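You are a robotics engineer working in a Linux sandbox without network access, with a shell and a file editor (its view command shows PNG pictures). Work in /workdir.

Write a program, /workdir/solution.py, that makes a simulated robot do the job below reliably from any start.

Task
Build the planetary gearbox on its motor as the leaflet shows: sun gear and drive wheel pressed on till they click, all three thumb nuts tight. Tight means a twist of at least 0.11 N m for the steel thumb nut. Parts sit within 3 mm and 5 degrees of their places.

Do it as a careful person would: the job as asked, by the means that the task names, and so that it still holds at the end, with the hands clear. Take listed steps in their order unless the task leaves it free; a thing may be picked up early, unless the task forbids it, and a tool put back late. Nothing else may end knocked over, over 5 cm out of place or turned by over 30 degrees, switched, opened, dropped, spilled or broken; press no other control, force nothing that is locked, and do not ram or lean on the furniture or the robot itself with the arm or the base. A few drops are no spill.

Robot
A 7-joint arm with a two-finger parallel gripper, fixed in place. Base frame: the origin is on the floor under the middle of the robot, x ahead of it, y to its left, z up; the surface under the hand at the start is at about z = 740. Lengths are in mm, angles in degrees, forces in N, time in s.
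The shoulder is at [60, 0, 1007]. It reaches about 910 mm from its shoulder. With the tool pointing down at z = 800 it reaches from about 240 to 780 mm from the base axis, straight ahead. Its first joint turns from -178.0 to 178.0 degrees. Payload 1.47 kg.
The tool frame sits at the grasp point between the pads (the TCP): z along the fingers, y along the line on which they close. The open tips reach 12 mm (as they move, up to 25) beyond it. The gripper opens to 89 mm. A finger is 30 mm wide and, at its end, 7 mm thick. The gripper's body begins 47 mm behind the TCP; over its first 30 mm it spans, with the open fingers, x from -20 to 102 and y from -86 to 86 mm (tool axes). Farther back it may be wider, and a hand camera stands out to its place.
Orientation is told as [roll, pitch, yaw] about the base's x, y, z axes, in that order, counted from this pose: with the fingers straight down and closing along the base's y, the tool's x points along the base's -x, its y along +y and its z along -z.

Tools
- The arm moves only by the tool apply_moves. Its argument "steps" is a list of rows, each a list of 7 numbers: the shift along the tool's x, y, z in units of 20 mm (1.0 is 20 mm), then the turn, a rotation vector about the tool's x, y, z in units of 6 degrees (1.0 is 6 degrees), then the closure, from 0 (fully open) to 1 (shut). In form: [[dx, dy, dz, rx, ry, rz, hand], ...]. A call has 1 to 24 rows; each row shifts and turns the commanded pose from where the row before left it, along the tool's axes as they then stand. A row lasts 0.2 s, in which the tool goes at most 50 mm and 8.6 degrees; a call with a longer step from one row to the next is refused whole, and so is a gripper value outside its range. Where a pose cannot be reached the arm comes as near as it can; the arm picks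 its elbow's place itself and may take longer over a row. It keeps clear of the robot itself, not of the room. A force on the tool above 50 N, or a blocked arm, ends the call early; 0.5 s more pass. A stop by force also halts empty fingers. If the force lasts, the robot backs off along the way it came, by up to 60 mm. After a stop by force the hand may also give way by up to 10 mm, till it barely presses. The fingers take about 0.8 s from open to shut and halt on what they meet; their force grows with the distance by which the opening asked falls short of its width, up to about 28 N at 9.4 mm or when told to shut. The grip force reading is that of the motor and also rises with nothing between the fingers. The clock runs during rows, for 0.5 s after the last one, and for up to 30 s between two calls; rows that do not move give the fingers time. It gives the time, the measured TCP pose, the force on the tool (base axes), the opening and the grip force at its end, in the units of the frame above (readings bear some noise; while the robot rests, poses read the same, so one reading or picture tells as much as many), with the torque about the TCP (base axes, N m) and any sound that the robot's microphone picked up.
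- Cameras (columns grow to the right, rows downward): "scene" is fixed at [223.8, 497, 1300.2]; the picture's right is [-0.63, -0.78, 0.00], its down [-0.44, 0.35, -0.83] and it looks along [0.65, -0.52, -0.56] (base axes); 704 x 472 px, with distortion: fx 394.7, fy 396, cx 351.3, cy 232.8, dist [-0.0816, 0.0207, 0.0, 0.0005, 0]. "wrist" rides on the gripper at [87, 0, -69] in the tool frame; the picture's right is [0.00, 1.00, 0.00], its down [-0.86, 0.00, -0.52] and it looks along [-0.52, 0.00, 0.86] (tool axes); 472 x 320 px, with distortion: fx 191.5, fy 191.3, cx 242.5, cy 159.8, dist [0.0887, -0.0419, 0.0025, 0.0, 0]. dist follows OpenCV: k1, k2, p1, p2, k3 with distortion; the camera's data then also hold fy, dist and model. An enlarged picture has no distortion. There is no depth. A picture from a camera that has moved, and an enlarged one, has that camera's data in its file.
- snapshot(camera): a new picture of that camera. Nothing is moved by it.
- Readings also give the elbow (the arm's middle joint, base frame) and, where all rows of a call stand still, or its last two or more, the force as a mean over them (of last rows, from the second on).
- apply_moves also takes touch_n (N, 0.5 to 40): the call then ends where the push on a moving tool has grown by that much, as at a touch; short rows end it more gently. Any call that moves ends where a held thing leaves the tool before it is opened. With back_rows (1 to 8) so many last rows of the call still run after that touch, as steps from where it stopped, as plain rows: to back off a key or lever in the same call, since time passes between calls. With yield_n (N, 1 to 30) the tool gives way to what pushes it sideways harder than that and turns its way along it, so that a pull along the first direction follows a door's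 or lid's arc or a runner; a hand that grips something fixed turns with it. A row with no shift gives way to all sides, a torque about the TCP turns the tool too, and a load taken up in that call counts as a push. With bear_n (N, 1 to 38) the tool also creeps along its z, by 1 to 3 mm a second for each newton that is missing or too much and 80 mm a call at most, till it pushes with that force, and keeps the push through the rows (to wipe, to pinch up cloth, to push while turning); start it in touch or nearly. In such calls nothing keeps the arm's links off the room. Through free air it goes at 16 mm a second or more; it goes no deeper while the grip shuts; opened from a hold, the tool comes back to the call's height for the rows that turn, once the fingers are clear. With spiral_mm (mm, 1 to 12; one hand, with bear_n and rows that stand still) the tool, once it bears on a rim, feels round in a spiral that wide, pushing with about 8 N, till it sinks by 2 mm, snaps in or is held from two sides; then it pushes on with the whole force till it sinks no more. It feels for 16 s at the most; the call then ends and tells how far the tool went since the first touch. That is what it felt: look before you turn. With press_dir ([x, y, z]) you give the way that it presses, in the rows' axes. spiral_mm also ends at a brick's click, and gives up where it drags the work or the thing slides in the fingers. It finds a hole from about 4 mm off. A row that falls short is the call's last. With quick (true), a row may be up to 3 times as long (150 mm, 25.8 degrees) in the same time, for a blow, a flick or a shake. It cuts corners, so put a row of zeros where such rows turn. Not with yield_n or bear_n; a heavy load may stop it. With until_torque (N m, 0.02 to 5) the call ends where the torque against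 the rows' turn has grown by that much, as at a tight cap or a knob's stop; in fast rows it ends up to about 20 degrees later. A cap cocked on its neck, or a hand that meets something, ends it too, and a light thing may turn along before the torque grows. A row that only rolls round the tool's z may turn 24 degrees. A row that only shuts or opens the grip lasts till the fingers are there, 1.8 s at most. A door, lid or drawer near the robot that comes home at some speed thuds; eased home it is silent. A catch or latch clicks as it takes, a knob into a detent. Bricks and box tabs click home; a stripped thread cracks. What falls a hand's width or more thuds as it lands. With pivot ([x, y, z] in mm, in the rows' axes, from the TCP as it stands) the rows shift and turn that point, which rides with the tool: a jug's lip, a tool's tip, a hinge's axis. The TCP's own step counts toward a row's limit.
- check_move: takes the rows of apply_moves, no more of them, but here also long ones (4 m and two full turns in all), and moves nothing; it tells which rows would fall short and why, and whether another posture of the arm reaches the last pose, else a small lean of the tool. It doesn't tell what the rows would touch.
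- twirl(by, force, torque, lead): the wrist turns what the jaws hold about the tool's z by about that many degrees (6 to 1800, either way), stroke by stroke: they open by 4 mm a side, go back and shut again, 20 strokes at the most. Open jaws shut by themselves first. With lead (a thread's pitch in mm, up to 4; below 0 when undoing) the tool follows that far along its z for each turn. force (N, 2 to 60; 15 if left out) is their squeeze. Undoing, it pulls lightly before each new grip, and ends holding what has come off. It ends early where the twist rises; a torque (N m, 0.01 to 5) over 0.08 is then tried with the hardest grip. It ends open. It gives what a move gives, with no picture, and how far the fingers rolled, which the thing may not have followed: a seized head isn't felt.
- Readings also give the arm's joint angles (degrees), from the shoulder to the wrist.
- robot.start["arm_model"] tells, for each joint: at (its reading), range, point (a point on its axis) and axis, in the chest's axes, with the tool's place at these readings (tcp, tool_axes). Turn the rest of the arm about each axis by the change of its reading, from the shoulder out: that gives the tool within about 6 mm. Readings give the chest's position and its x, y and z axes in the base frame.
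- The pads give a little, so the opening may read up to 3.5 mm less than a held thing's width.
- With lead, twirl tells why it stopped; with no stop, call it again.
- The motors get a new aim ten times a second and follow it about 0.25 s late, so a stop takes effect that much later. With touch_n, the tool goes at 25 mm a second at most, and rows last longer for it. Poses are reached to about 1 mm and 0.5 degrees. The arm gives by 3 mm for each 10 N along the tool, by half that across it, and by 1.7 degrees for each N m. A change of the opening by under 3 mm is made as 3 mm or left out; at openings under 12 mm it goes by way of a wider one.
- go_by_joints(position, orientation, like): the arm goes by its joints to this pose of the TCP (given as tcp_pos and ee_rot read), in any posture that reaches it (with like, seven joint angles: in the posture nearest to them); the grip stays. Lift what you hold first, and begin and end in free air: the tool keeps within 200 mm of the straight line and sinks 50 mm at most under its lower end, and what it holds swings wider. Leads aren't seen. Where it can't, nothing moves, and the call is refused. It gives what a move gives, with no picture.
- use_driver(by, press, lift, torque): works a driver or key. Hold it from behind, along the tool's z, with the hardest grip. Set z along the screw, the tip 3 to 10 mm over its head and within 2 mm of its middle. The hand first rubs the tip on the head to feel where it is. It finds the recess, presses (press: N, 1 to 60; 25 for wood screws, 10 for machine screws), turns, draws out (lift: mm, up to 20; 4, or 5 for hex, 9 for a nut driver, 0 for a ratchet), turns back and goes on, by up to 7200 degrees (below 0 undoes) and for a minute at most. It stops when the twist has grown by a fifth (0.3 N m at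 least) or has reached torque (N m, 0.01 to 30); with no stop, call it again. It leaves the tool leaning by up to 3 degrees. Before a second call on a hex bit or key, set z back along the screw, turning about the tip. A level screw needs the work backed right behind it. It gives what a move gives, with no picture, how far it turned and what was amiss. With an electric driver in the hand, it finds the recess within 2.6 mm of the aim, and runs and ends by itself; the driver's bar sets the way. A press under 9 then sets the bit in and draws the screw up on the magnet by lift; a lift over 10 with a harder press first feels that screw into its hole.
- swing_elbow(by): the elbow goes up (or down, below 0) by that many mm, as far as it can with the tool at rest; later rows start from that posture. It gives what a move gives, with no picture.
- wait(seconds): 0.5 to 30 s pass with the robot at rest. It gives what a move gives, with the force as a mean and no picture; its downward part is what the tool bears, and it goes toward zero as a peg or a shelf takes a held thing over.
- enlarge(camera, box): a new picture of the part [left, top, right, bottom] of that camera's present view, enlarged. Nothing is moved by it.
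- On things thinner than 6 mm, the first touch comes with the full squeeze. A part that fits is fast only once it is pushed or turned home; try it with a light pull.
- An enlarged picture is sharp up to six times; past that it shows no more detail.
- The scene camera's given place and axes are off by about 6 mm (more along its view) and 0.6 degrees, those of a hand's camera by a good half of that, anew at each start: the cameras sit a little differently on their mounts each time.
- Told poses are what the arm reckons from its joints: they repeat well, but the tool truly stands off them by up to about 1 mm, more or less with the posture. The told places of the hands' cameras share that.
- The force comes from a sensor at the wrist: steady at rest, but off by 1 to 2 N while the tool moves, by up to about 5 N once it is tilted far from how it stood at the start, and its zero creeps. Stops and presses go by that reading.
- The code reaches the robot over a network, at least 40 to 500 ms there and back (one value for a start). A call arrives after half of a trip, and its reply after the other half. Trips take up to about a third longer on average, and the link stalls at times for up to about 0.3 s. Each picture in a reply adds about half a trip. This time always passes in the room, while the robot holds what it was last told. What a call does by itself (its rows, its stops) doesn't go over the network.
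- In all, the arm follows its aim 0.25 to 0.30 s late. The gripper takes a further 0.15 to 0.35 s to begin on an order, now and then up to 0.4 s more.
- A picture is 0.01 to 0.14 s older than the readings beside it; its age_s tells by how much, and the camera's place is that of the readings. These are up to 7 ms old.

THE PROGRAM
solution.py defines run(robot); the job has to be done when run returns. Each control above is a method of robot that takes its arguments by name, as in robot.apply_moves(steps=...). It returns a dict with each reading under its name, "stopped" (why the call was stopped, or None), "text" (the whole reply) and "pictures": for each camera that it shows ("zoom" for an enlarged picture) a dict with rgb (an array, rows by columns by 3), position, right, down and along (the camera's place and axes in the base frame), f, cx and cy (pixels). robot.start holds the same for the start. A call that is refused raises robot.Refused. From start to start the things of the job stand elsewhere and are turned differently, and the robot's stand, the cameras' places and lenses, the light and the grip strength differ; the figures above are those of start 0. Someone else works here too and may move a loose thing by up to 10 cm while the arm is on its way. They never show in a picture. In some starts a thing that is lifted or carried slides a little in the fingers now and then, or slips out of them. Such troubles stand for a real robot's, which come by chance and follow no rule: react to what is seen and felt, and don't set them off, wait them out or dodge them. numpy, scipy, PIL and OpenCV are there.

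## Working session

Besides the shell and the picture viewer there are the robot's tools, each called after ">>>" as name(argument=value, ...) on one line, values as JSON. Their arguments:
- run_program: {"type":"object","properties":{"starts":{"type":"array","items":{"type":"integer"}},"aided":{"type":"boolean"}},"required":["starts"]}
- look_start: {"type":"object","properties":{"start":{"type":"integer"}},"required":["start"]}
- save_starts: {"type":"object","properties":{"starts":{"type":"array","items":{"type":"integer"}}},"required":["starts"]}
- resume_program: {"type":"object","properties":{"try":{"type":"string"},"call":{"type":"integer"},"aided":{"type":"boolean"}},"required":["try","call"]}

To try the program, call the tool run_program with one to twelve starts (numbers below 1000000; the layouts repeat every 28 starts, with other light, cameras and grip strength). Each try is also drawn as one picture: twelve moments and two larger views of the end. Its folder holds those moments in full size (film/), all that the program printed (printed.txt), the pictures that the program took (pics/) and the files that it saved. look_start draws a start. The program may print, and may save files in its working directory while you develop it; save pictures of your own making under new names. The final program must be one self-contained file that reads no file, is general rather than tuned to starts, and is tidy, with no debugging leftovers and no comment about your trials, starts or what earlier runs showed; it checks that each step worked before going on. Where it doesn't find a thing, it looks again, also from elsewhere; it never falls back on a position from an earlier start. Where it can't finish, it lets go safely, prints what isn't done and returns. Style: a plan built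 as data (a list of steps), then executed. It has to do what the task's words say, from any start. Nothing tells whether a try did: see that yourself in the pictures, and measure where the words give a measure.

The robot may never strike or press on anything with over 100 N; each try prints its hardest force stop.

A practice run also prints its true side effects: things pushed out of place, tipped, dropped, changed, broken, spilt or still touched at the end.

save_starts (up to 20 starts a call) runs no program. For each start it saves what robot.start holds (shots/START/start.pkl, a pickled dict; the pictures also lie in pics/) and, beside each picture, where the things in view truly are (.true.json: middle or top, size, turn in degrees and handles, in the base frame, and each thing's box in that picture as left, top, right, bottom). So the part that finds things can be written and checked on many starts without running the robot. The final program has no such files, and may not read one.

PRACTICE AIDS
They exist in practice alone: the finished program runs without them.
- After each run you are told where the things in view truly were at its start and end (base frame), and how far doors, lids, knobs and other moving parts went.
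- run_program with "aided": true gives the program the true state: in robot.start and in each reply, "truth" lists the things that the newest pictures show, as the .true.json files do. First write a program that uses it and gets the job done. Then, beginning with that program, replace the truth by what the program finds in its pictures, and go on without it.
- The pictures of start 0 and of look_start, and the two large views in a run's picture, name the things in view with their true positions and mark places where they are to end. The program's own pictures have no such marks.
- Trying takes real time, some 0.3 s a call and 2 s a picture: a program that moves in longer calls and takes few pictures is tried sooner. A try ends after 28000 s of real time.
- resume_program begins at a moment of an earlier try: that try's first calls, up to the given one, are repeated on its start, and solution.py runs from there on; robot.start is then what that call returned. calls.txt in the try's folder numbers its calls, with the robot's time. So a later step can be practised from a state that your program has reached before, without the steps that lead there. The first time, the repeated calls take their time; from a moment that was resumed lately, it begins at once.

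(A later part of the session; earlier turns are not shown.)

>>> run_program(starts=[141,142,143,144,145,146,147,148,149,150,151,152], aided=true)

```text
start 141: the program ran to its end; ended at 133 s after 121 calls; force stops 0; side effects: none; picture: runs/014_start141/film.png
truly, at the start (base frame, mm): planet carrier middle [384.0, 313.0, 754.0], turned 56.0 degrees; planet gear middle [724.0, 21.0, 749.0], turned 135.0 degrees; planet gear middle [696.0, 194.0, 749.0], turned -135.0 degrees; ring gear middle [524.0, 254.0, 754.0], turned -83.0 degrees; output carrier middle [442.0, -95.0, 758.0], turned -98.0 degrees; gearbox cover middle [635.0, -77.0, 747.0], turned 30.0 degrees; output bearing middle [418.0, 25.0, 743.0], turned 31.0 degrees; sun gear middle [507.0, 183.0, 745.0], turned 174.0 degrees; steel thumb nut middle [580.0, 8.0, 748.0], turned -132.0 degrees; steel thumb nut middle [570.0, 351.0, 748.0], turned 156.0 degrees; steel thumb nut middle [671.0, 112.0, 748.0], turned -79.0 degrees; filament drive wheel middle [684.0, -234.0, 749.0], turned -108.0 degrees
truly, at the end (base frame, mm): planet carrier middle [597.0, 100.0, 802.0], turned 31.0 degrees; planet gear middle [724.0, 21.0, 749.0], turned 135.0 degrees; planet gear middle [641.0, 315.0, 749.0], turned -103.0 degrees; planet gear middle [696.0, 194.0, 749.0], turned -135.0 degrees; ring gear middle [524.0, 254.0, 754.0], turned -83.0 degrees; output carrier middle [442.0, -95.0, 758.0], turned -98.0 degrees; gearbox cover middle [635.0, -77.0, 747.0], turned 30.0 degrees; output bearing middle [418.0, 25.0, 743.0], turned 31.0 degrees; sun gear middle [597.0, 100.0, 798.0], turned -120.0 degrees; steel thumb nut middle [580.0, 8.0, 748.0], turned -132.0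 degrees; steel thumb nut middle [570.0, 351.0, 748.0], turned 156.0 degrees; steel thumb nut middle [671.0, 112.0, 748.0], turned -79.0 degrees; filament drive wheel middle [684.0, -234.0, 749.0], turned -108.0 degrees; leaflet middle [865.0, 54.0, 873.0], turned -89.0 degrees; shaft coupler middle [642.0, -335.0, 752.0], turned 90.0 degrees
TROUBLE Trouble('the sun gear is not home')

start 142: the program ran to its end; ended at 208 s after 155 calls; force stops 1, the hardest at 50 N; side effects: none; picture: runs/014_start142/film.png
truly, at the start (base frame, mm): planet carrier middle [430.0, 31.0, 754.0], turned 92.0 degrees; planet gear middle [584.0, 332.0, 749.0], turned -20.0 degrees; planet gear middle [746.0, 277.0, 749.0], turned -137.0 degrees; planet gear middle [486.0, 359.0, 749.0], turned -70.0 degrees; ring gear middle [561.0, -78.0, 754.0], turned 75.0 degrees; output carrier middle [682.0, -28.0, 758.0], turned -70.0 degrees; gearbox cover middle [575.0, 247.0, 747.0], turned 173.0 degrees; output bearing middle [588.0, 0.0, 743.0], turned -92.0 degrees; sun gear middle [458.0, 247.0, 745.0], turned -112.0 degrees; steel thumb nut middle [697.0, 243.0, 748.0], turned -95.0 degrees; steel thumb nut middle [716.0, 138.0, 748.0], turned 24.0 degrees; steel thumb nut middle [734.0, 219.0, 748.0], turned -29.0 degrees; filament drive wheel middle [466.0, -99.0, 749.0], turned -174.0 degrees
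truly, at the end (base frame, mm): planet carrier middle [597.0, 100.0, 802.0], turned 30.0 degrees; planet gear middle [584.0, 332.0, 749.0], turned -20.0 degrees; planet gear middle [746.0, 277.0, 749.0], turned -137.0 degrees; planet gear middle [486.0, 359.0, 749.0], turned -70.0 degrees; ring gear middle [561.0, -78.0, 754.0], turned 75.0 degrees; output carrier middle [682.0, -28.0, 758.0], turned -70.0 degrees; gearbox cover middle [575.0, 247.0, 747.0], turned 173.0 degrees; output bearing middle [588.0, 0.0, 743.0], turned -92.0 degrees; sun gear middle [597.0, 100.0, 798.0], turned -149.0 degrees; steel thumb nut middle [697.0, 243.0, 748.0], turned -95.0 degrees; steel thumb nut middle [716.0, 138.0, 748.0], turned 24.0 degrees; steel thumb nut middle [734.0, 219.0, 748.0], turned -29.0 degrees; filament drive wheel middle [466.0, -99.0, 749.0], turned -174.0 degrees; leaflet middle [897.0, 158.0, 873.0], turned -85.0 degrees; shaft coupler middle [642.0, -335.0, 752.0], turned 90.0 degrees
TROUBLE Trouble('the sun gear is not home')

start 143: the program ran to its end; ended at 106 s after 98 calls; force stops 0; side effects: none; picture: runs/014_start143/film.png
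truly, at the start (base frame, mm): planet carrier middle [647.0, 120.0, 754.0], turned -177.0 degrees; planet gear middle [626.0, 5.0, 749.0], turned -73.0 degrees; planet gear middle [874.0, 186.0, 749.0], turned -57.0 degrees; planet gear middle [693.0, -165.0, 749.0], turned -153.0 degrees; ring gear middle [507.0, -73.0, 754.0], turned -178.0 degrees; output carrier middle [757.0, 52.0, 758.0], turned 94.0 degrees; gearbox cover middle [834.0, -92.0, 747.0], turned 2.0 degrees; output bearing middle [675.0, -228.0, 743.0], turned 18.0 degrees; sun gear middle [678.0, 65.0, 745.0], turned 34.0 degrees; steel thumb nut middle [581.0, -21.0, 748.0], turned -9.0 degrees; steel thumb nut middle [815.0, 114.0, 748.0], turned -17.0 degrees; steel thumb nut middle [573.0, -93.0, 748.0], turned -120.0 degrees; filament drive wheel middle [672.0, -284.0, 749.0], turned 147.0 degrees
truly, at the end (base frame, mm): planet carrier middle [697.0, -50.0, 802.0], turned 150.0 degrees; planet gear middle [626.0, 5.0, 749.0], turned -73.0 degrees; planet gear middle [874.0, 186.0, 749.0], turned -57.0 degrees; planet gear middle [693.0, -165.0, 749.0], turned -153.0 degrees; ring gear middle [507.0, -73.0, 754.0], turned -178.0 degrees; output carrier middle [757.0, 52.0, 758.0], turned 94.0 degrees; gearbox cover middle [834.0, -92.0, 747.0], turned 2.0 degrees; output bearing middle [675.0, -228.0, 743.0], turned 18.0 degrees; sun gear middle [697.0, -50.0, 798.0], turned 32.0 degrees; steel thumb nut middle [581.0, -21.0, 748.0], turned -9.0 degrees; steel thumb nut middle [815.0, 114.0, 748.0], turned -17.0 degrees; steel thumb nut middle [573.0, -93.0, 748.0], turned -120.0 degrees; filament drive wheel middle [672.0, -284.0, 749.0], turned 147.0 degrees; leaflet middle [994.0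, -75.0, 873.0], turned -91.0 degrees; shaft coupler middle [742.0, -485.0, 752.0], turned 90.0 degrees
TROUBLE Trouble('the sun gear is not home')

start 144: the program ran to its end; ended at 136 s after 141 calls; force stops 0; side effects: none; picture: runs/014_start144/film.png
truly, at the start (base frame, mm): planet carrier middle [730.0, 188.0, 754.0], turned -143.0 degrees; planet gear middle [481.0, 88.0, 749.0], turned 124.0 degrees; planet gear middle [702.0, 122.0, 749.0], turned 37.0 degrees; planet gear middle [594.0, 9.0, 749.0], turned -8.0 degrees; ring gear middle [371.0, 51.0, 754.0], turned 102.0 degrees; output carrier middle [520.0, -26.0, 758.0], turned 33.0 degrees; gearbox cover middle [710.0, 32.0, 747.0], turned -31.0 degrees; output bearing middle [623.0, -164.0, 743.0], turned -158.0 degrees; sun gear middle [491.0, 157.0, 745.0], turned 114.0 degrees; steel thumb nut middle [572.0, 276.0, 748.0], turned -128.0 degrees; steel thumb nut middle [470.0, 29.0, 748.0], turned -19.0 degrees; steel thumb nut middle [351.0, 273.0, 748.0], turned 57.0 degrees; filament drive wheel middle [492.0, -112.0, 749.0], turned 109.0 degrees; lift motor middle [542.0, -385.0, 770.0], turned -84.0 degrees; motor strap middle [557.0, -305.0, 744.0], turned -95.0 degrees; shaft coupler middle [642.0, -285.0, 752.0], turned 90.0 degrees
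truly, at the end (base frame, mm): planet carrier middle [597.0, 150.0, 802.0], turned 151.0 degrees; planet gear middle [481.0, 88.0, 749.0], turned 124.0 degrees; planet gear middle [702.0, 122.0, 749.0], turned 37.0 degrees; planet gear middle [594.0, 9.0, 749.0], turned -8.0 degrees; ring gear middle [371.0, 51.0, 754.0], turned 102.0 degrees; output carrier middle [520.0, -26.0, 758.0], turned 33.0 degrees; gearbox cover middle [710.0, 32.0, 747.0], turned -31.0 degrees; output bearing middle [623.0, -164.0, 743.0], turned -158.0 degrees; sun gear middle [597.0, 150.0, 798.0], turned 60.0 degrees; steel thumb nut middle [572.0, 276.0, 748.0], turned -128.0 degrees; steel thumb nut middle [470.0, 29.0, 748.0], turned -19.0 degrees; steel thumb nut middle [351.0, 273.0, 748.0], turned 57.0 degrees; filament drive wheel middle [492.0, -112.0, 749.0], turned 109.0 degrees; leaflet middle [890.0, 73.0, 873.0], turned -90.0 degrees; shaft coupler middle [642.0, -285.0, 752.0], turned 90.0 degrees
TROUBLE Trouble('the sun gear is not home')

start 145: the program ran to its end; ended at 174 s after 133 calls; force stops 0; side effects: none; picture: runs/014_start145/film.png
truly, at the start (base frame, mm): planet carrier middle [670.0, 291.0, 754.0], turned 72.0 degrees; planet gear middle [578.0, 227.0, 749.0], turned -42.0 degrees; planet gear middle [631.0, 201.0, 749.0], turned 129.0 degrees; planet gear middle [661.0, 149.0, 749.0], turned 108.0 degrees; ring gear middle [425.0, 65.0, 754.0], turned 104.0 degrees; output carrier middle [731.0, -50.0, 758.0], turned -113.0 degrees; gearbox cover middle [532.0, -250.0, 747.0], turned 24.0 degrees; output bearing middle [517.0, -11.0, 743.0], turned -120.0 degrees; sun gear middle [507.0, 141.0, 745.0], turned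 -112.0 degrees; steel thumb nut middle [686.0, -139.0, 748.0], turned -146.0 degrees; steel thumb nut middle [453.0, 346.0, 748.0], turned -95.0 degrees; steel thumb nut middle [681.0, 59.0, 748.0], turned 125.0 degrees; filament drive wheel middle [639.0, -70.0, 749.0], turned -128.0 degrees
truly, at the end (base frame, mm): planet carrier middle [597.0, 50.0, 802.0], turned 30.0 degrees; planet gear middle [578.0, 227.0, 749.0], turned -42.0 degrees; planet gear middle [631.0, 201.0, 749.0], turned 129.0 degrees; planet gear middle [661.0, 149.0, 749.0], turned 108.0 degrees; ring gear middle [425.0, 65.0, 754.0], turned 104.0 degrees; output carrier middle [731.0, -50.0, 758.0], turned -113.0 degrees; gearbox cover middle [532.0, -250.0, 747.0], turned 24.0 degrees; output bearing middle [517.0, -11.0, 743.0], turned -120.0 degrees; sun gear middle [597.0, 50.0, 798.0], turned -119.0 degrees; steel thumb nut middle [686.0, -139.0, 748.0], turned -146.0 degrees; steel thumb nut middle [453.0, 346.0, 748.0], turned -95.0 degrees; steel thumb nut middle [681.0, 59.0, 748.0], turned 125.0 degrees; filament drive wheel middle [639.0, -70.0, 749.0], turned -128.0 degrees; leaflet middle [886.0, 66.0, 873.0], turned -87.0 degrees; shaft coupler middle [642.0, -385.0, 752.0], turned 90.0 degrees
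TROUBLE Trouble('the sun gear is not home')

start 146: the program ran to its end; ended at 232 s after 159 calls; force stops 0; side effects: none; picture: runs/014_start146/film.png
truly, at the start (base frame, mm): planet carrier middle [409.0, 105.0, 754.0], turned -80.0 degrees; planet gear middle [778.0, 135.0, 749.0], turned -3.0 degrees; planet gear middle [813.0, 64.0, 749.0], turned 139.0 degrees; planet gear middle [705.0, 292.0, 749.0], turned -5.0 degrees; ring gear middle [428.0, -24.0, 754.0], turned -71.0 degrees; output carrier middle [778.0, -135.0, 758.0], turned -19.0 degrees; gearbox cover middle [549.0, -99.0, 747.0], turned 94.0 degrees; output bearing middle [638.0, -136.0, 743.0], turned -176.0 degrees; sun gear middle [558.0, 84.0, 745.0], turned -56.0 degrees; steel thumb nut middle [496.0, 52.0, 748.0], turned 124.0 degrees; steel thumb nut middle [525.0, 128.0, 748.0], turned 108.0 degrees; steel thumb nut middle [606.0, -20.0, 748.0], turned -70.0 degrees; filament drive wheel middle [651.0, 30.0, 749.0], turned 14.0 degrees
truly, at the end (base frame, mm): planet carrier middle [647.0, 100.0, 802.0], turned -88.0 degrees; planet gear middle [778.0, 135.0, 749.0], turned -3.0 degrees; planet gear middle [813.0, 64.0, 749.0], turned 139.0 degrees; planet gear middle [705.0, 292.0, 749.0], turned -5.0 degrees; ring gear middle [428.0, -24.0, 754.0], turned -71.0 degrees; output carrier middle [778.0, -135.0, 758.0], turned -19.0 degrees; gearbox cover middle [549.0, -99.0, 747.0], turned 94.0 degrees; output bearing middle [638.0, -136.0, 743.0], turned -176.0 degrees; sun gear middle [647.0, 100.0, 798.0], turned 0.0 degrees; steel thumb nut middle [496.0, 52.0, 748.0], turned 124.0 degrees; steel thumb nut middle [525.0, 128.0, 748.0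], turned 108.0 degrees; steel thumb nut middle [606.0, -20.0, 748.0], turned -70.0 degrees; filament drive wheel middle [651.0, 30.0, 749.0], turned 14.0 degrees; leaflet middle [957.0, 107.0, 873.0], turned -88.0 degrees
DROP planet carrier 191
TROUBLE Trouble('the sun gear is not home')

start 147: the program ran to its end; ended at 147 s after 121 calls; force stops 0; side effects: none; picture: runs/014_start147/film.png
truly, at the start (base frame, mm): planet carrier middle [613.0, 202.0, 754.0], turned 27.0 degrees; planet gear middle [815.0, 32.0, 749.0], turned -67.0 degrees; planet gear middle [537.0, 43.0, 749.0], turned -72.0 degrees; planet gear middle [636.0, 265.0, 749.0], turned -177.0 degrees; ring gear middle [616.0, -299.0, 754.0], turned 130.0 degrees; output carrier middle [728.0, 127.0, 758.0], turned -106.0 degrees; gearbox cover middle [784.0, -86.0, 747.0], turned -67.0 degrees; output bearing middle [671.0, -49.0, 743.0], turned 143.0 degrees; sun gear middle [742.0, 336.0, 745.0], turned -115.0 degrees; steel thumb nut middle [699.0, 357.0, 748.0], turned -138.0 degrees; steel thumb nut middle [481.0, 156.0, 748.0], turned -37.0 degrees; steel thumb nut middle [703.0, 196.0, 748.0], turned -42.0 degrees; filament drive wheel middle [611.0, -82.0, 749.0], turned 167.0 degrees
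truly, at the end (base frame, mm): planet carrier middle [647.0, 50.0, 802.0], turned 30.0 degrees; planet gear middle [815.0, 32.0, 749.0], turned -67.0 degrees; planet gear middle [537.0, 43.0, 749.0], turned -72.0 degrees; planet gear middle [636.0, 265.0, 749.0], turned -177.0 degrees; ring gear middle [616.0, -299.0, 754.0], turned 130.0 degrees; output carrier middle [728.0, 127.0, 758.0], turned -106.0 degrees; gearbox cover middle [784.0, -86.0, 747.0], turned -67.0 degrees; output bearing middle [671.0, -49.0, 743.0], turned 143.0 degrees; sun gear middle [647.0, 50.0, 798.0], turned -148.0 degrees; steel thumb nut middle [481.0, 156.0, 748.0], turned -37.0 degrees; steel thumb nut middle [703.0, 196.0, 748.0], turned -42.0 degrees; filament drive wheel middle [611.0, -82.0, 749.0], turned 167.0 degrees; leaflet middle [962.0, 96.0, 873.0], turned -89.0 degrees; shaft coupler middle [692.0, -385.0, 752.0], turned 90.0 degrees
TROUBLE Trouble('the sun gear is not home')

start 148: the program ran to its end; ended at 106 s after 115 calls; force stops 0; side effects: none; picture: runs/014_start148/film.png
truly, at the start (base frame, mm): planet carrier middle [700.0, 108.0, 754.0], turned 94.0 degrees; planet gear middle [752.0, 59.0, 749.0], turned 82.0 degrees; planet gear middle [524.0, 18.0, 749.0], turned 35.0 degrees; planet gear middle [572.0, 195.0, 749.0], turned -107.0 degrees; ring gear middle [427.0, 65.0, 754.0], turned -173.0 degrees; output carrier middle [525.0, -181.0, 758.0], turned 148.0 degrees; gearbox cover middle [675.0, -15.0, 747.0], turned -166.0 degrees; output bearing middle [761.0, -113.0, 743.0], turned -80.0 degrees; sun gear middle [686.0, 161.0, 745.0], turned 96.0 degrees; steel thumb nut middle [490.0, 175.0, 748.0],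 turned 71.0 degrees; steel thumb nut middle [630.0, 191.0, 748.0], turned -50.0 degrees; steel thumb nut middle [695.0, 198.0, 748.0], turned 45.0 degrees; filament drive wheel middle [618.0, -108.0, 749.0], turned -165.0 degrees
truly, at the end (base frame, mm): planet carrier middle [597.0, 100.0, 802.0], turned 30.0 degrees; planet gear middle [752.0, 59.0, 749.0], turned 82.0 degrees; planet gear middle [524.0, 18.0, 749.0], turned 35.0 degrees; planet gear middle [572.0, 195.0, 749.0], turned -107.0 degrees; ring gear middle [427.0, 65.0, 754.0], turned -173.0 degrees; output carrier middle [525.0, -181.0, 758.0], turned 148.0 degrees; gearbox cover middle [675.0, -15.0, 747.0], turned -166.0 degrees; output bearing middle [761.0, -113.0, 743.0], turned -80.0 degrees; sun gear middle [597.0, 100.0, 798.0], turned 150.0 degrees; steel thumb nut middle [490.0, 175.0, 748.0], turned 71.0 degrees; steel thumb nut middle [630.0, 191.0, 748.0], turned -50.0 degrees; steel thumb nut middle [695.0, 198.0, 748.0], turned 45.0 degrees; filament drive wheel middle [618.0, -108.0, 749.0], turned -165.0 degrees; leaflet middle [905.0, 45.0, 873.0], turned -87.0 degrees
TROUBLE Trouble('the sun gear is not home')

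start 149: the program ran to its end; ended at 119 s after 108 calls; force stops 0; side effects: none; picture: runs/014_start149/film.png
truly, at the start (base frame, mm): planet carrier middle [555.0, -77.0, 754.0], turned -29.0 degrees; planet gear middle [716.0, 301.0, 749.0], turned 150.0 degrees; planet gear middle [471.0, 120.0, 749.0], turned -42.0 degrees; planet gear middle [526.0, 125.0, 749.0], turned -7.0 degrees; ring gear middle [589.0, 218.0, 754.0], turned 143.0 degrees; output carrier middle [405.0, -113.0, 758.0], turned -151.0 degrees; gearbox cover middle [697.0, -187.0, 747.0], turned 167.0 degrees; output bearing middle [536.0, -253.0, 743.0], turned -1.0 degrees; sun gear middle [635.0, 387.0, 745.0], turned 89.0 degrees; steel thumb nut middle [676.0, 364.0, 748.0], turned 139.0 degrees; steel thumb nut middle [691.0, 81.0, 748.0], turned -162.0 degrees; steel thumb nut middle [640.0, 296.0, 748.0], turned 105.0 degrees; filament drive wheel middle [673.0, 164.0, 749.0], turned -61.0 degrees; motor strap middle [557.0, -405.0, 744.0], turned -95.0 degrees; shaft coupler middle [642.0, -385.0, 752.0], turned 90.0 degrees; lift motor middle [542.0, -485.0, 770.0], turned -84.0 degrees
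truly, at the end (base frame, mm): planet carrier middle [597.0, 50.0, 802.0], turned 31.0 degrees; planet gear middle [716.0, 301.0, 749.0], turned 150.0 degrees; planet gear middle [471.0, 120.0, 749.0], turned -42.0 degrees; planet gear middle [526.0, 125.0, 749.0], turned -7.0 degrees; ring gear middle [589.0, 218.0, 754.0], turned 143.0 degrees; output carrier middle [405.0, -113.0, 758.0], turned -151.0 degrees; gearbox cover middle [697.0, -187.0, 747.0], turned 167.0 degrees; output bearing middle [536.0, -253.0, 743.0], turned -1.0 degrees; sun gear middle [597.0, 50.0, 798.0], turned -60.0 degrees; steel thumb nut middle [676.0, 364.0, 748.0], turned 139.0 degrees; steel thumb nut middle [691.0, 81.0, 748.0], turned -162.0 degrees; steel thumb nut middle [640.0, 296.0, 748.0], turned 105.0 degrees; filament drive wheel middle [673.0, 164.0, 749.0], turned -61.0 degrees; leaflet middle [912.0, 52.0, 873.0], turned -89.0 degrees
TROUBLE Trouble('the sun gear is not home')

start 150: the program ran to its end; ended at 192 s after 141 calls; force stops 0; side effects: none; picture: runs/014_start150/film.png
truly, at the start (base frame, mm): planet carrier middle [710.0, 315.0, 754.0], turned -117.0 degrees; planet gear middle [576.0, -70.0, 749.0], turned 34.0 degrees; planet gear middle [716.0, 21.0, 749.0], turned 39.0 degrees; planet gear middle [520.0, -14.0, 749.0], turned 51.0 degrees; ring gear middle [474.0, 62.0, 754.0], turned -97.0 degrees; output carrier middle [469.0, 202.0, 758.0], turned -40.0 degrees; gearbox cover middle [404.0, -136.0, 747.0], turned -119.0 degrees; output bearing middle [691.0, -78.0, 743.0], turned -155.0 degrees; sun gear middle [473.0, -56.0, 745.0], turned 80.0 degrees; steel thumb nut middle [629.0, 315.0, 748.0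], turned 51.0 degrees; steel thumb nut middle [667.0, 186.0, 748.0], turned -132.0 degrees; steel thumb nut middle [736.0, 210.0, 748.0], turned -74.0 degrees; filament drive wheel middle [564.0, -129.0, 749.0], turned -46.0 degrees
truly, at the end (base frame, mm): planet carrier middle [597.0, 50.0, 802.0], turned 149.0 degrees; planet gear middle [576.0, -70.0, 749.0], turned 34.0 degrees; planet gear middle [716.0, 21.0, 749.0], turned 39.0 degrees; planet gear middle [520.0, -14.0, 749.0], turned 51.0 degrees; ring gear middle [474.0, 62.0, 754.0], turned -97.0 degrees; output carrier middle [469.0, 202.0, 758.0], turned -40.0 degrees; gearbox cover middle [404.0, -136.0, 747.0], turned -119.0 degrees; output bearing middle [691.0, -78.0, 743.0], turned -155.0 degrees; sun gear middle [597.0, 50.0, 798.0], turned 89.0 degrees; steel thumb nut middle [629.0, 315.0, 748.0], turned 51.0 degrees; steel thumb nut middle [667.0, 186.0, 748.0], turned -132.0 degrees; steel thumb nut middle [736.0, 210.0, 748.0], turned -74.0 degrees; filament drive wheel middle [564.0, -129.0, 749.0], turned -46.0 degrees; leaflet middle [908.0, 112.0, 873.0], turned -89.0 degrees; shaft coupler middle [642.0, -385.0, 752.0], turned 90.0 degrees
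TROUBLE Trouble('the sun gear is not home')

start 151: the program ran to its end; ended at 134 s after 116 calls; force stops 0; side effects: none; picture: runs/014_start151/film.png
truly, at the start (base frame, mm): planet carrier middle [712.0, -155.0, 754.0], turned 78.0 degrees; planet gear middle [726.0, -58.0, 749.0], turned 58.0 degrees; planet gear middle [813.0, 15.0, 749.0], turned 18.0 degrees; planet gear middle [543.0, 197.0, 749.0], turned 49.0 degrees; ring gear middle [798.0, 216.0, 754.0], turned -150.0 degrees; output carrier middle [691.0, 206.0, 758.0], turned 105.0 degrees; gearbox cover middle [626.0, -216.0, 747.0], turned -176.0 degrees; output bearing middle [781.0, -156.0, 743.0], turned 80.0 degrees; sun gear middle [635.0, 213.0, 745.0], turned -9.0 degrees; steel thumb nut middle [717.0, 129.0, 748.0], turned -59.0 degrees; steel thumb nut middle [674.0, -74.0, 748.0], turned 137.0 degrees; filament drive wheel middle [570.0, 9.0, 749.0], turned 160.0 degrees
truly, at the end (base frame, mm): planet carrier middle [697.0, 50.0, 802.0], turned 151.0 degrees; planet gear middle [726.0, -58.0, 749.0], turned 58.0 degrees; planet gear middle [813.0, 15.0, 749.0], turned 18.0 degrees; planet gear middle [543.0, 197.0, 749.0], turned 49.0 degrees; ring gear middle [798.0, 216.0, 754.0], turned -150.0 degrees; output carrier middle [691.0, 206.0, 758.0], turned 105.0 degrees; gearbox cover middle [626.0, -216.0, 747.0], turned -176.0 degrees; output bearing middle [781.0, -156.0, 743.0], turned 80.0 degrees; sun gear middle [697.0, 50.0, 798.0], turned 0.0 degrees; steel thumb nut middle [717.0, 129.0, 748.0], turned -59.0 degrees; steel thumb nut middle [674.0, -74.0, 748.0], turned 137.0 degrees; filament drive wheel middle [570.0, 9.0,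 749.0], turned 160.0 degrees; leaflet middle [993.0, 53.0, 873.0], turned -96.0 degrees; shaft coupler middle [742.0, -385.0, 752.0], turned 90.0 degrees
TROUBLE Trouble('the sun gear is not home')

start 152: the program ran to its end; ended at 196 s after 133 calls; force stops 0; side effects: none; picture: runs/014_start152/film.png
truly, at the start (base frame, mm): planet carrier middle [691.0, 254.0, 754.0], turned 101.0 degrees; planet gear middle [552.0, 7.0, 749.0], turned -96.0 degrees; planet gear middle [743.0, 302.0, 749.0], turned -23.0 degrees; planet gear middle [727.0, 146.0, 749.0], turned -96.0 degrees; ring gear middle [722.0, -124.0, 754.0], turned -94.0 degrees; output carrier middle [700.0, -275.0, 758.0], turned 29.0 degrees; gearbox cover middle [523.0, -197.0, 747.0], turned 9.0 degrees; output bearing middle [631.0, 184.0, 743.0], turned 92.0 degrees; sun gear middle [505.0, -114.0, 745.0], turned 101.0 degrees; steel thumb nut middle [587.0, 225.0, 748.0], turned -124.0 degrees; steel thumb nut middle [589.0, 135.0, 748.0], turned 98.0 degrees; steel thumb nut middle [568.0, -61.0, 748.0], turned -15.0 degrees; filament drive wheel middle [796.0, -63.0, 749.0], turned -84.0 degrees
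truly, at the end (base frame, mm): planet carrier middle [647.0, 50.0, 802.0], turned 30.0 degrees; planet gear middle [552.0, 7.0, 749.0], turned -96.0 degrees; planet gear middle [743.0, 302.0, 749.0], turned -23.0 degrees; planet gear middle [727.0, 146.0, 749.0], turned -96.0 degrees; ring gear middle [722.0, -124.0, 754.0], turned -94.0 degrees; output carrier middle [700.0, -275.0, 758.0], turned 29.0 degrees; gearbox cover middle [523.0, -197.0, 747.0], turned 9.0 degrees; output bearing middle [631.0, 184.0, 743.0], turned 92.0 degrees; sun gear middle [647.0, 50.0, 798.0], turned 90.0 degrees; steel thumb nut middle [587.0, 225.0, 748.0], turned -124.0 degrees; steel thumb nut middle [589.0, 135.0, 748.0], turned 98.0 degrees; steel thumb nut middle [568.0, -61.0, 748.0], turned -15.0 degrees; filament drive wheel middle [796.0, -63.0, 749.0], turned -84.0 degrees; leaflet middle [954.0, 59.0, 873.0], turned -86.0 degrees; shaft coupler middle [692.0, -385.0, 752.0], turned 90.0 degrees
TROUBLE Trouble('the sun gear is not home')
```

```bash
cd /workdir; for s in 141 142; do sed -n '/STEP 1/,/Traceback/p' runs/014_start$s/log.txt | tail -19 | cut -c1-210; echo; done; grep -h -A1 "bear_n': 22" runs/014_*/log.txt | cut -c1-200 | grep bear_n
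```

```text
#107 t111 mv5 {'touch_n': 4} P[511.2 173.0 769.0] R[0.0 0.4 113.4] F[0.1 -0.2 0.2] T[0.03 0.01 -0.01] w27.4 g0.0 J3 -9  
#108 t112 mv2  P[511.2 173.0 769.1] R[0.0 0.4 113.4] F[0.1 -0.2 0.3] T[0.04 0.02 0.00] w17.3 g28.0 J3 -9  
   fit sun gear v[109] [506.56 183.31 740.67] yaw 24.0 lean 0.5 q 0.90 d[0.11 -0.38 -0.00] 0.5
HELD sun gear [-11.32 -0.04 28.60] d [0.39 0.05 0.00] q 0.90 free [-2.67 0.10 2.31] lean 0.6 q 0.90
   true [0.4 -0.3 -0.7] tilt 0
#110 t118 mv24  P[608.1 99.2 866.8] R[0.1 0.4 179.5] F[0.1 -0.0 0.1] T[-0.03 -0.02 -0.01] w17.3 g27.9 J3 -3  
   fit sun gear v[111] [596.60 99.47 838.29] yaw 89.9 lean 0.0 q 0.99 d[-0.20 -0.11 -0.00] -0.2
HELD sun gear [-11.52 0.06 28.60] d [-0.20 0.11 -0.00] q 0.99 free [-2.19 0.05 1.99] lean 0.0 q 0.93
   true [0.4 0.5 -0.3] tilt 0
   fit motor v[112] [596.64 100.03 788.22] yaw -0.1 lean 0.0 q 0.82 d[-0.22 0.04 -0.00] -0.1
#113 t121 mv5  P[607.9 100.2 835.1] R[0.1 0.4 179.5] F[-0.3 0.0 0.1] T[0.00 -0.05 -0.01] w17.3 g28.0 J3 -5  
#114 t124 mv11 {'touch_n': 5} P[608.5 99.8 822.6] R[0.1 0.4 179.5] F[-1.9 -0.3 4.1] T[-0.03 0.05 0.00] w17.3 g28.1 J3 -5  
GAP sun gear 1.20 True
#115 t127 mv12 {'bear_n': 22.0} P[610.5 99.8 817.4] R[-0.1 0.4 179.5] F[-6.6 -1.7 18.9] T[0.02 0.44 0.03] w17.3 g28.0 J3 -5  
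#116 t129 mv2  P[610.6 99.8 817.4] R[0.0 0.4 179.5] F[-0.6 -0.4 2.4] T[0.02 -0.02 0.00] w22.0 g0.0 J3 -5  
#117 t130 mv5  P[608.5 100.0 848.3] R[0.1 0.4 179.5] F[0.0 -0.4 0.0] T[0.05 0.00 -0.01] w22.3 g0.1 J3 -5  
#118 t132 mv1  P[608.6 100.0 848.4] R[0.1 0.4 179.5] F[0.0 -0.3 -0.1] T[0.05 0.02 -0.01] w60.5 g0.0 J3 -5  
   fit sun gear v[119] [596.67 100.01 793.39] yaw 89.7 lean 0.0 q 0.97 d[0.02 -0.01 0.66] -0.2
Traceback (most recent call last):

HELD sun gear [-12.30 -0.01 29.10] d [-0.06 0.32 0.00] q 0.98 free [-1.99 -0.03 1.72] lean 0.5 q 0.93
   true [-0.1 0.3 -0.2] tilt 0
#142 t186 mv22  P[610.1 100.8 868.0] R[0.1 0.0 -179.6] F[-0.1 -0.3 -0.4] T[0.02 -0.02 0.00] w17.2 g28.0 J3 1  {'stops so far': '1, the hardest at 50 N'}
   fit sun gear v[143] [597.47 100.78 838.96] yaw -29.7 lean 0.0 q 0.97 d[0.01 -0.02 -0.00] 0.1
HELD sun gear [-12.29 0.01 29.10] d [0.01 0.02 0.00] q 0.97 free [-2.08 0.02 1.78] lean 0.0 q 0.94
   true [0.5 0.2 0.0] tilt 0
   fit motor v[144] [596.80 100.23 788.22] yaw 0.1 lean 0.0 q 0.81 d[-0.17 -0.05 -0.00] 0.1
#145 t189 mv5  P[609.5 99.9 836.4] R[0.0 0.0 179.9] F[-0.1 0.0 -0.1] T[0.01 -0.02 0.00] w17.2 g27.6 J3 1  {'stops so far': '1, the hardest at 50 N'}
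#146 t191 mv11 {'touch_n': 5} P[609.6 100.1 830.7] R[0.0 0.0 179.9] F[-0.6 -0.3 -0.4] T[0.01 -0.02 0.01] w17.2 g27.6 J3 1 STOP row 7: touch {'stops so far': '1, the hardest at 50 N'}
GAP sun gear 8.88 False
#147 t195 mv6 {'bear_n': 8, 'spiral_mm': 2.5} P[609.4 100.6 822.6] R[0.2 -0.6 -180.0] F[-1.4 -0.8 5.3] T[0.04 -0.02 0.01] w17.2 g27.7 J3 1 STOP row 6: it sank and bears again, or is held from two sides {'the to
#148 t196 mv2 {'touch_n': 5} P[609.5 100.6 822.7] R[0.2 -0.6 180.0] F[-0.5 -0.5 0.9] T[0.07 -0.05 0.01] w17.2 g28.1 J3 1 STOP row 2: touch {'stops so far': '1, the hardest at 50 N'}
GAP sun gear 1.01 True
#149 t200 mv12 {'bear_n': 22.0} P[611.7 100.2 817.4] R[0.0 -0.4 -179.9] F[-6.5 -1.6 18.2] T[-0.01 0.34 0.03] w17.2 g27.4 J3 1  {'stops so far': '1, the hardest at 50 N'}
#150 t202 mv2  P[611.3 100.2 817.6] R[0.0 -0.4 -179.9] F[0.3 0.2 -0.3] T[-0.03 0.04 0.00] w22.3 g0.0 J3 1  {'stops so far': '1, the hardest at 50 N'}
#151 t204 mv5  P[609.2 100.5 848.4] R[0.0 -0.4 -179.9] F[0.1 -0.3 -0.1] T[0.05 0.02 -0.01] w22.3 g0.1 J3 1  {'stops so far': '1, the hardest at 50 N'}
#152 t206 mv1  P[609.3 100.5 848.3] R[0.0 -0.4 -179.9] F[0.2 -0.3 -0.2] T[0.05 0.04 0.00] w60.5 g0.0 J3 1  {'stops so far': '1, the hardest at 50 N'}
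   fit sun gear v[153] [596.73 100.17 794.01] yaw -29.3 lean 0.0 q 0.94 d[-0.07 -0.06 1.28] 0.6
Traceback (most recent call last):

#115 t127 mv12 {'bear_n': 22.0} P[610.5 99.8 817.4] R[-0.1 0.4 179.5] F[-6.6 -1.7 18.9] T[0.02 0.44 0.03] w17.3 g28.0 J3 -5  
#149 t200 mv12 {'bear_n': 22.0} P[611.7 100.2 817.4] R[0.0 -0.4 -179.9] F[-6.5 -1.6 18.2] T[-0.01 0.34 0.03] w17.2 g27.4 J3 1  {'stops so far': '1, the hardest at 50 N'}
#92 t99 mv12 {'bear_n': 22.0} P[710.2 -49.6 817.2] R[0.0 0.2 -178.8] F[-6.3 0.4 18.6] T[0.00 0.34 -0.01] w17.2 g27.7 J3 7  
#135 t130 mv12 {'bear_n': 22.0} P[610.3 150.3 817.4] R[-0.1 -0.2 -179.1] F[-6.6 -2.6 18.4] T[-0.28 0.41 0.02] w17.2 g27.9 J3 9  
#127 t167 mv12 {'bear_n': 22.0} P[610.3 50.4 817.5] R[-0.1 1.1 -179.2] F[-7.2 -0.7 18.4] T[0.00 0.44 0.01] w17.3 g28.1 J3 0  
#153 t224 mv12 {'bear_n': 22.0} P[660.5 99.8 817.0] R[-0.1 1.3 179.4] F[-7.0 -1.2 18.7] T[-0.16 0.43 0.00] w17.3 g25.3 J3 -4  
#115 t141 mv12 {'bear_n': 22.0} P[660.8 50.9 817.1] R[0.0 -0.4 -178.8] F[-7.3 -0.2 18.4] T[0.00 0.27 0.02] w17.2 g24.8 J3 -9  
#109 t100 mv12 {'bear_n': 22.0} P[609.7 100.3 817.1] R[-0.1 0.3 -179.9] F[-6.6 -1.8 19.1] T[-0.02 0.46 0.03] w17.2 g25.1 J3 -2  
#102 t113 mv12 {'bear_n': 22.0} P[610.6 50.2 817.1] R[0.1 0.0 -180.0] F[-6.2 -1.2 18.0] T[0.13 0.37 0.05] w17.1 g27.9 J3 2  
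#135 t185 mv12 {'bear_n': 22.0} P[612.0 48.6 817.1] R[0.0 -0.1 178.4] F[-7.5 -1.1 20.4] T[-0.12 0.39 0.03] w17.2 g27.2 J3 -5  
#110 t128 mv12 {'bear_n': 22.0} P[710.7 50.1 817.0] R[0.0 0.2 -179.7] F[-7.2 -0.9 17.9] T[-0.01 0.42 0.05] w17.2 g27.6 J3 13  
#127 t188 mv12 {'bear_n': 22.0} P[662.0 49.7 818.2] R[0.1 0.0 179.9] F[-7.2 -0.9 18.1] T[0.09 0.31 0.04] w17.2 g27.9 J3 -7  
```

```bash
cd /workdir; grep -B8 -A8 "^DROP" runs/014_start146/log.txt | cut -c1-230; grep -h "HELD" runs/014_*/log.txt | awk 'NR%2==0' | cut -c1-150
```

```text
   search planet carrier v[104] [412.71 84.37 739.82] yaw 40.2 lean 0.0 q 0.96
#105 t120 mv1  P[418.1 88.5 796.6] R[0.0 0.0 -147.6] F[0.0 0.2 0.3] T[-0.03 0.00 0.01] w49.6 g0.1 J3 -6  
#106 t122 mv10 {'touch_n': 4} P[418.1 88.4 764.2] R[0.0 0.0 -147.6] F[-0.2 0.0 0.3] T[0.00 -0.02 0.01] w49.6 g0.0 J3 -6  
#107 t124 mv2  P[418.2 88.4 764.5] R[0.0 0.1 -147.7] F[-0.3 0.1 0.4] T[0.01 -0.07 0.01] w40.0 g24.1 J3 -6  
   fit planet carrier v[108] [412.51 84.76 739.52] yaw 40.2 lean 0.2 q 0.95 d[-0.09 0.37 -0.00] -0.1
HELD planet carrier [-6.72 0.12 24.67] d [0.12 -0.36 0.00] q 0.95 free [-0.38 -0.03 0.36] lean 0.3 q 0.96
   true [0.5 0.2 0.7] tilt 0
#109 t127 mv24  P[461.8 92.3 808.4] R[-0.1 -0.2 -148.4] F[-0.1 0.2 0.3] T[-0.04 -0.03 0.01] w0.0 g18.9 J3 -6 STOP row 6: the held thing left the tool 
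DROP planet carrier [456.0 88.7 783.8] from motor 191
#110 t129 mv2  P[461.7 92.5 808.4] R[-0.1 0.0 -148.4] F[-0.1 0.2 0.2] T[-0.04 -0.04 0.00] w88.3 g0.1 J3 -6  
#111 t131 mv4  P[461.6 92.2 838.5] R[-0.1 0.0 -148.4] F[0.0 0.2 0.0] T[-0.04 0.00 -0.02] w88.3 g0.0 J3 -6  
TRUTH scene [('planet carrier', [412.0, 84.0, 754.0], -64.0, 0)]
TRUTH wrist [('planet carrier', [412.0, 84.0, 754.0], -64.0, 0)]
#114 t133 mv1  P[461.6 92.2 838.3] R[-0.1 0.0 -148.4] F[-0.1 0.2 0.2] T[-0.01 -0.02 -0.02] w88.3 g0.0 J3 -6  
#115 t136 mv10  P[533.9 80.7 999.7] R[-0.2 -0.1 -170.1] F[-0.1 0.1 0.4] T[-0.04 -0.06 -0.01] w88.3 g0.1 J3 -7  
   search planet carrier v[122] [411.99 84.00 739.92] yaw 26.1 lean 0.0 q 0.89
#123 t144 mv12  P[417.4 86.1 809.4] R[-0.2 -0.2 -161.8] F[-0.1 0.1 0.3] T[-0.02 -0.02 0.00] w49.6 g0.1 J3 -4  
HELD planet carrier [-5.38 0.02 24.90] d [-0.00 0.01 0.00] q 0.89 free [-1.18 0.03 0.88] lean 0.6 q 0.95
HELD sun gear [-11.52 0.06 28.60] d [-0.20 0.11 -0.00] q 0.99 free [-2.19 0.05 1.99] lean 0.0 q 0.93
HELD planet carrier [-5.91 0.12 25.01] d [-0.04 0.01 0.00] q 0.91 free [-1.33 0.05 0.94] lean 0.4 q 0.98
HELD sun gear [-12.29 0.01 29.10] d [0.01 0.02 0.00] q 0.97 free [-2.08 0.02 1.78] lean 0.0 q 0.94
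HELD planet carrier [-5.85 0.03 25.07] d [0.07 -0.02 0.00] q 0.82 free [-0.69 0.01 0.57] lean 0.0 q 0.93
HELD sun gear [-11.76 0.02 29.08] d [0.01 -0.03 0.00] q 0.95 free [-2.37 0.07 2.17] lean 0.2 q 0.90
HELD planet carrier [-5.89 0.08 25.47] d [0.20 0.63 0.00] q 0.81 free [-0.88 0.03 0.72] lean 0.0 q 0.99
HELD sun gear [-11.38 0.11 28.38] d [-0.27 0.15 -0.00] q 0.99 free [-1.60 0.01 1.52] lean 0.0 q 0.95
HELD planet carrier [-6.43 -0.07 25.92] d [-0.19 0.41 0.01] q 0.82 free [-0.80 0.11 0.68] lean 0.7 q 0.98
HELD sun gear [-11.90 0.02 28.26] d [-0.28 0.27 0.00] q 0.98 free [-1.57 -0.04 1.50] lean 0.6 q 0.94
HELD planet carrier [-6.72 0.12 24.67] d [0.12 -0.36 0.00] q 0.95 free [-0.38 -0.03 0.36] lean 0.3 q 0.96
HELD planet carrier [-6.26 0.07 25.38] d [-0.02 0.00 0.00] q 0.96 free [-0.46 -0.00 0.41] lean 0.2 q 0.97
HELD sun gear [-12.30 0.17 29.11] d [-0.14 0.09 -0.00] q 0.99 free [-1.36 -0.11 1.22] lean 0.5 q 0.96
HELD planet carrier [-5.91 0.18 25.77] d [0.07 0.02 0.00] q 0.84 free [-0.80 -0.01 0.59] lean 0.0 q 0.95
HELD sun gear [-12.01 0.01 28.75] d [-0.02 0.13 0.00] q 0.95 free [-1.40 0.02 1.23] lean 0.0 q 0.93
HELD planet carrier [-5.78 0.25 24.69] d [0.00 0.70 0.00] q 0.87 free [-1.36 -0.06 1.02] lean 0.1 q 0.96
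HELD sun gear [-11.36 0.14 28.30] d [0.15 0.27 -0.00] q 0.94 free [-2.04 0.04 1.83] lean 0.4 q 0.91
HELD planet carrier [-5.73 0.04 25.14] d [0.21 0.54 -0.00] q 0.91 free [0.18 0.00 -0.14] lean 0.0 q 0.91
HELD sun gear [-11.68 -0.02 29.58] d [-0.21 -0.04 0.00] q 0.92 free [-1.62 -0.02 1.48] lean 0.7 q 0.92
HELD planet carrier [-11.44 -0.13 24.77] d [-0.05 0.37 -0.01] q 0.94 free [-1.25 -0.04 0.88] lean 0.0 q 0.97
HELD planet carrier [-5.97 0.04 26.08] d [0.19 0.00 0.00] q 0.80 free [-1.13 -0.10 0.85] lean 0.0 q 0.95
HELD sun gear [-12.44 -0.17 28.91] d [-0.04 0.11 0.00] q 0.96 free [-1.60 -0.02 1.37] lean 0.6 q 0.94
HELD planet carrier [-5.93 -0.04 24.66] d [-0.01 0.00 0.00] q 0.93 free [-0.11 0.00 0.14] lean 0.3 q 0.93
HELD sun gear [-12.34 0.09 28.33] d [-0.00 -0.00 0.00] q 0.96 free [-2.20 -0.01 2.01] lean 0.5 q 0.90
HELD planet carrier [-5.07 0.04 24.89] d [0.01 -0.02 0.00] q 0.87 free [-1.27 0.03 0.96] lean 0.0 q 0.92
HELD sun gear [-11.91 -0.04 28.08] d [-0.01 -0.07 0.00] q 0.98 free [-2.06 -0.01 1.85] lean 0.6 q 0.93
```

```bash
cd /workdir; grep -m1 -B14 -A6 "stops so far" runs/014_start142/log.txt | cut -c1-260; grep -h "GAP" runs/014_*/log.txt | awk '{printf "%s ", $4}'; echo; for r in runs/014_*; do echo -n "$(grep -c THING $r/log.txt)/$(grep -m1 -A1 'STEP 0' $r/log.txt | tail -1 | cut -d' ' -f2) "; done
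```

```text
THING output bearing [586.9 0.1 740.4] 0.72
THING output carrier [680.6 -27.5 740.4] 0.90
THING planet gear [583.3 331.5 740.4] 0.85
THING steel thumb nut [733.1 218.1 740.4] 0.75
THING planet gear [744.3 276.7 740.4] 0.85
THING steel thumb nut [714.7 137.4 740.4] 0.71
THING steel thumb nut [695.7 242.3 740.4] 0.62
THING planet carrier [429.7 30.3 740.4] 0.94
=== CHECKPOINT 0 after call 95
STEP 0 planet carrier
#96 t107 mv15  P[433.0 34.3 809.8] R[0.1 0.2 -125.3] F[-0.2 0.1 0.2] T[0.00 -0.03 0.00] w49.9 g0.0 J3 -2  
   search planet carrier v[97] [429.89 30.83 740.42] yaw 62.4 lean 0.0 q 0.82
#98 t109 mv1  P[433.7 36.1 798.4] R[-0.2 -0.4 -125.3] F[0.2 0.0 -0.3] T[0.01 0.03 0.01] w49.9 g0.0 J3 -2  
#99 t112 mv10 {'touch_n': 4} P[434.0 36.0 765.9] R[-0.2 -0.3 -125.3] F[-0.1 0.0 -0.3] T[0.00 -0.01 0.00] w49.9 g0.1 J3 -2  
#100 t114 mv2  P[434.7 35.9 768.9] R[-0.1 -0.2 -125.3] F[-0.4 0.0 1.8] T[0.02 0.00 0.00] w4.8 g26.5 J3 -2 STOP row 2: the force on the tool passed its limit at 50 N (the readings are from after the stop) {'stops so far': '1, the hardest at 50 N'}
#101 t116 mv1  P[434.8 36.0 769.0] R[-0.1 -0.2 -125.3] F[-0.1 0.0 -0.3] T[-0.02 -0.02 0.00] w49.7 g0.0 J3 -2  {'stops so far': '1, the hardest at 50 N'}
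#102 t117 mv2  P[433.8 36.0 810.5] R[0.1 0.0 -125.8] F[0.1 0.0 -0.4] T[0.01 0.03 0.00] w49.7 g0.0 J3 -2  {'stops so far': '1, the hardest at 50 N'}
#103 t118 mv2  P[434.0 35.9 810.3] R[0.1 -0.1 -125.8] F[0.1 -0.1 -0.5] T[0.02 0.00 0.00] w49.7 g0.0 J3 -2  {'stops so far': '1, the hardest at 50 N'}
   search planet carrier v[104] none
#105 t121 mv1  P[434.0 35.9 810.3] R[0.1 -0.1 -125.8] F[0.1 -0.1 -0.5] T[0.03 0.01 0.00] w88.3 g0.1 J3 -2  {'stops so far': '1, the hardest at 50 N'}
#106 t124 mv15  P[539.3 39.6 999.7] R[-0.2 0.0 -175.0] F[0.3 -0.1 -0.3] T[0.02 0.06 -0.01] w88.3 g0.1 J3 1  {'stops so far': '1, the hardest at 50 N'}
0.09 1.20 0.34 8.88 1.01 0.46 8.94 0.82 0.61 1.18 0.19 8.66 1.00 2.10 -1.11 8.78 0.21 2.19 0.11 9.28 0.47 0.19 0.94 0.21 1.04 0.07 8.80 -1.39 2.10 -0.21 1.24 -0.01 1.28 
14/t79 14/t107 14/t55 14/t63 14/t78 14/t93 14/t64 14/t60 14/t57 14/t96 14/t64 14/t117 
```

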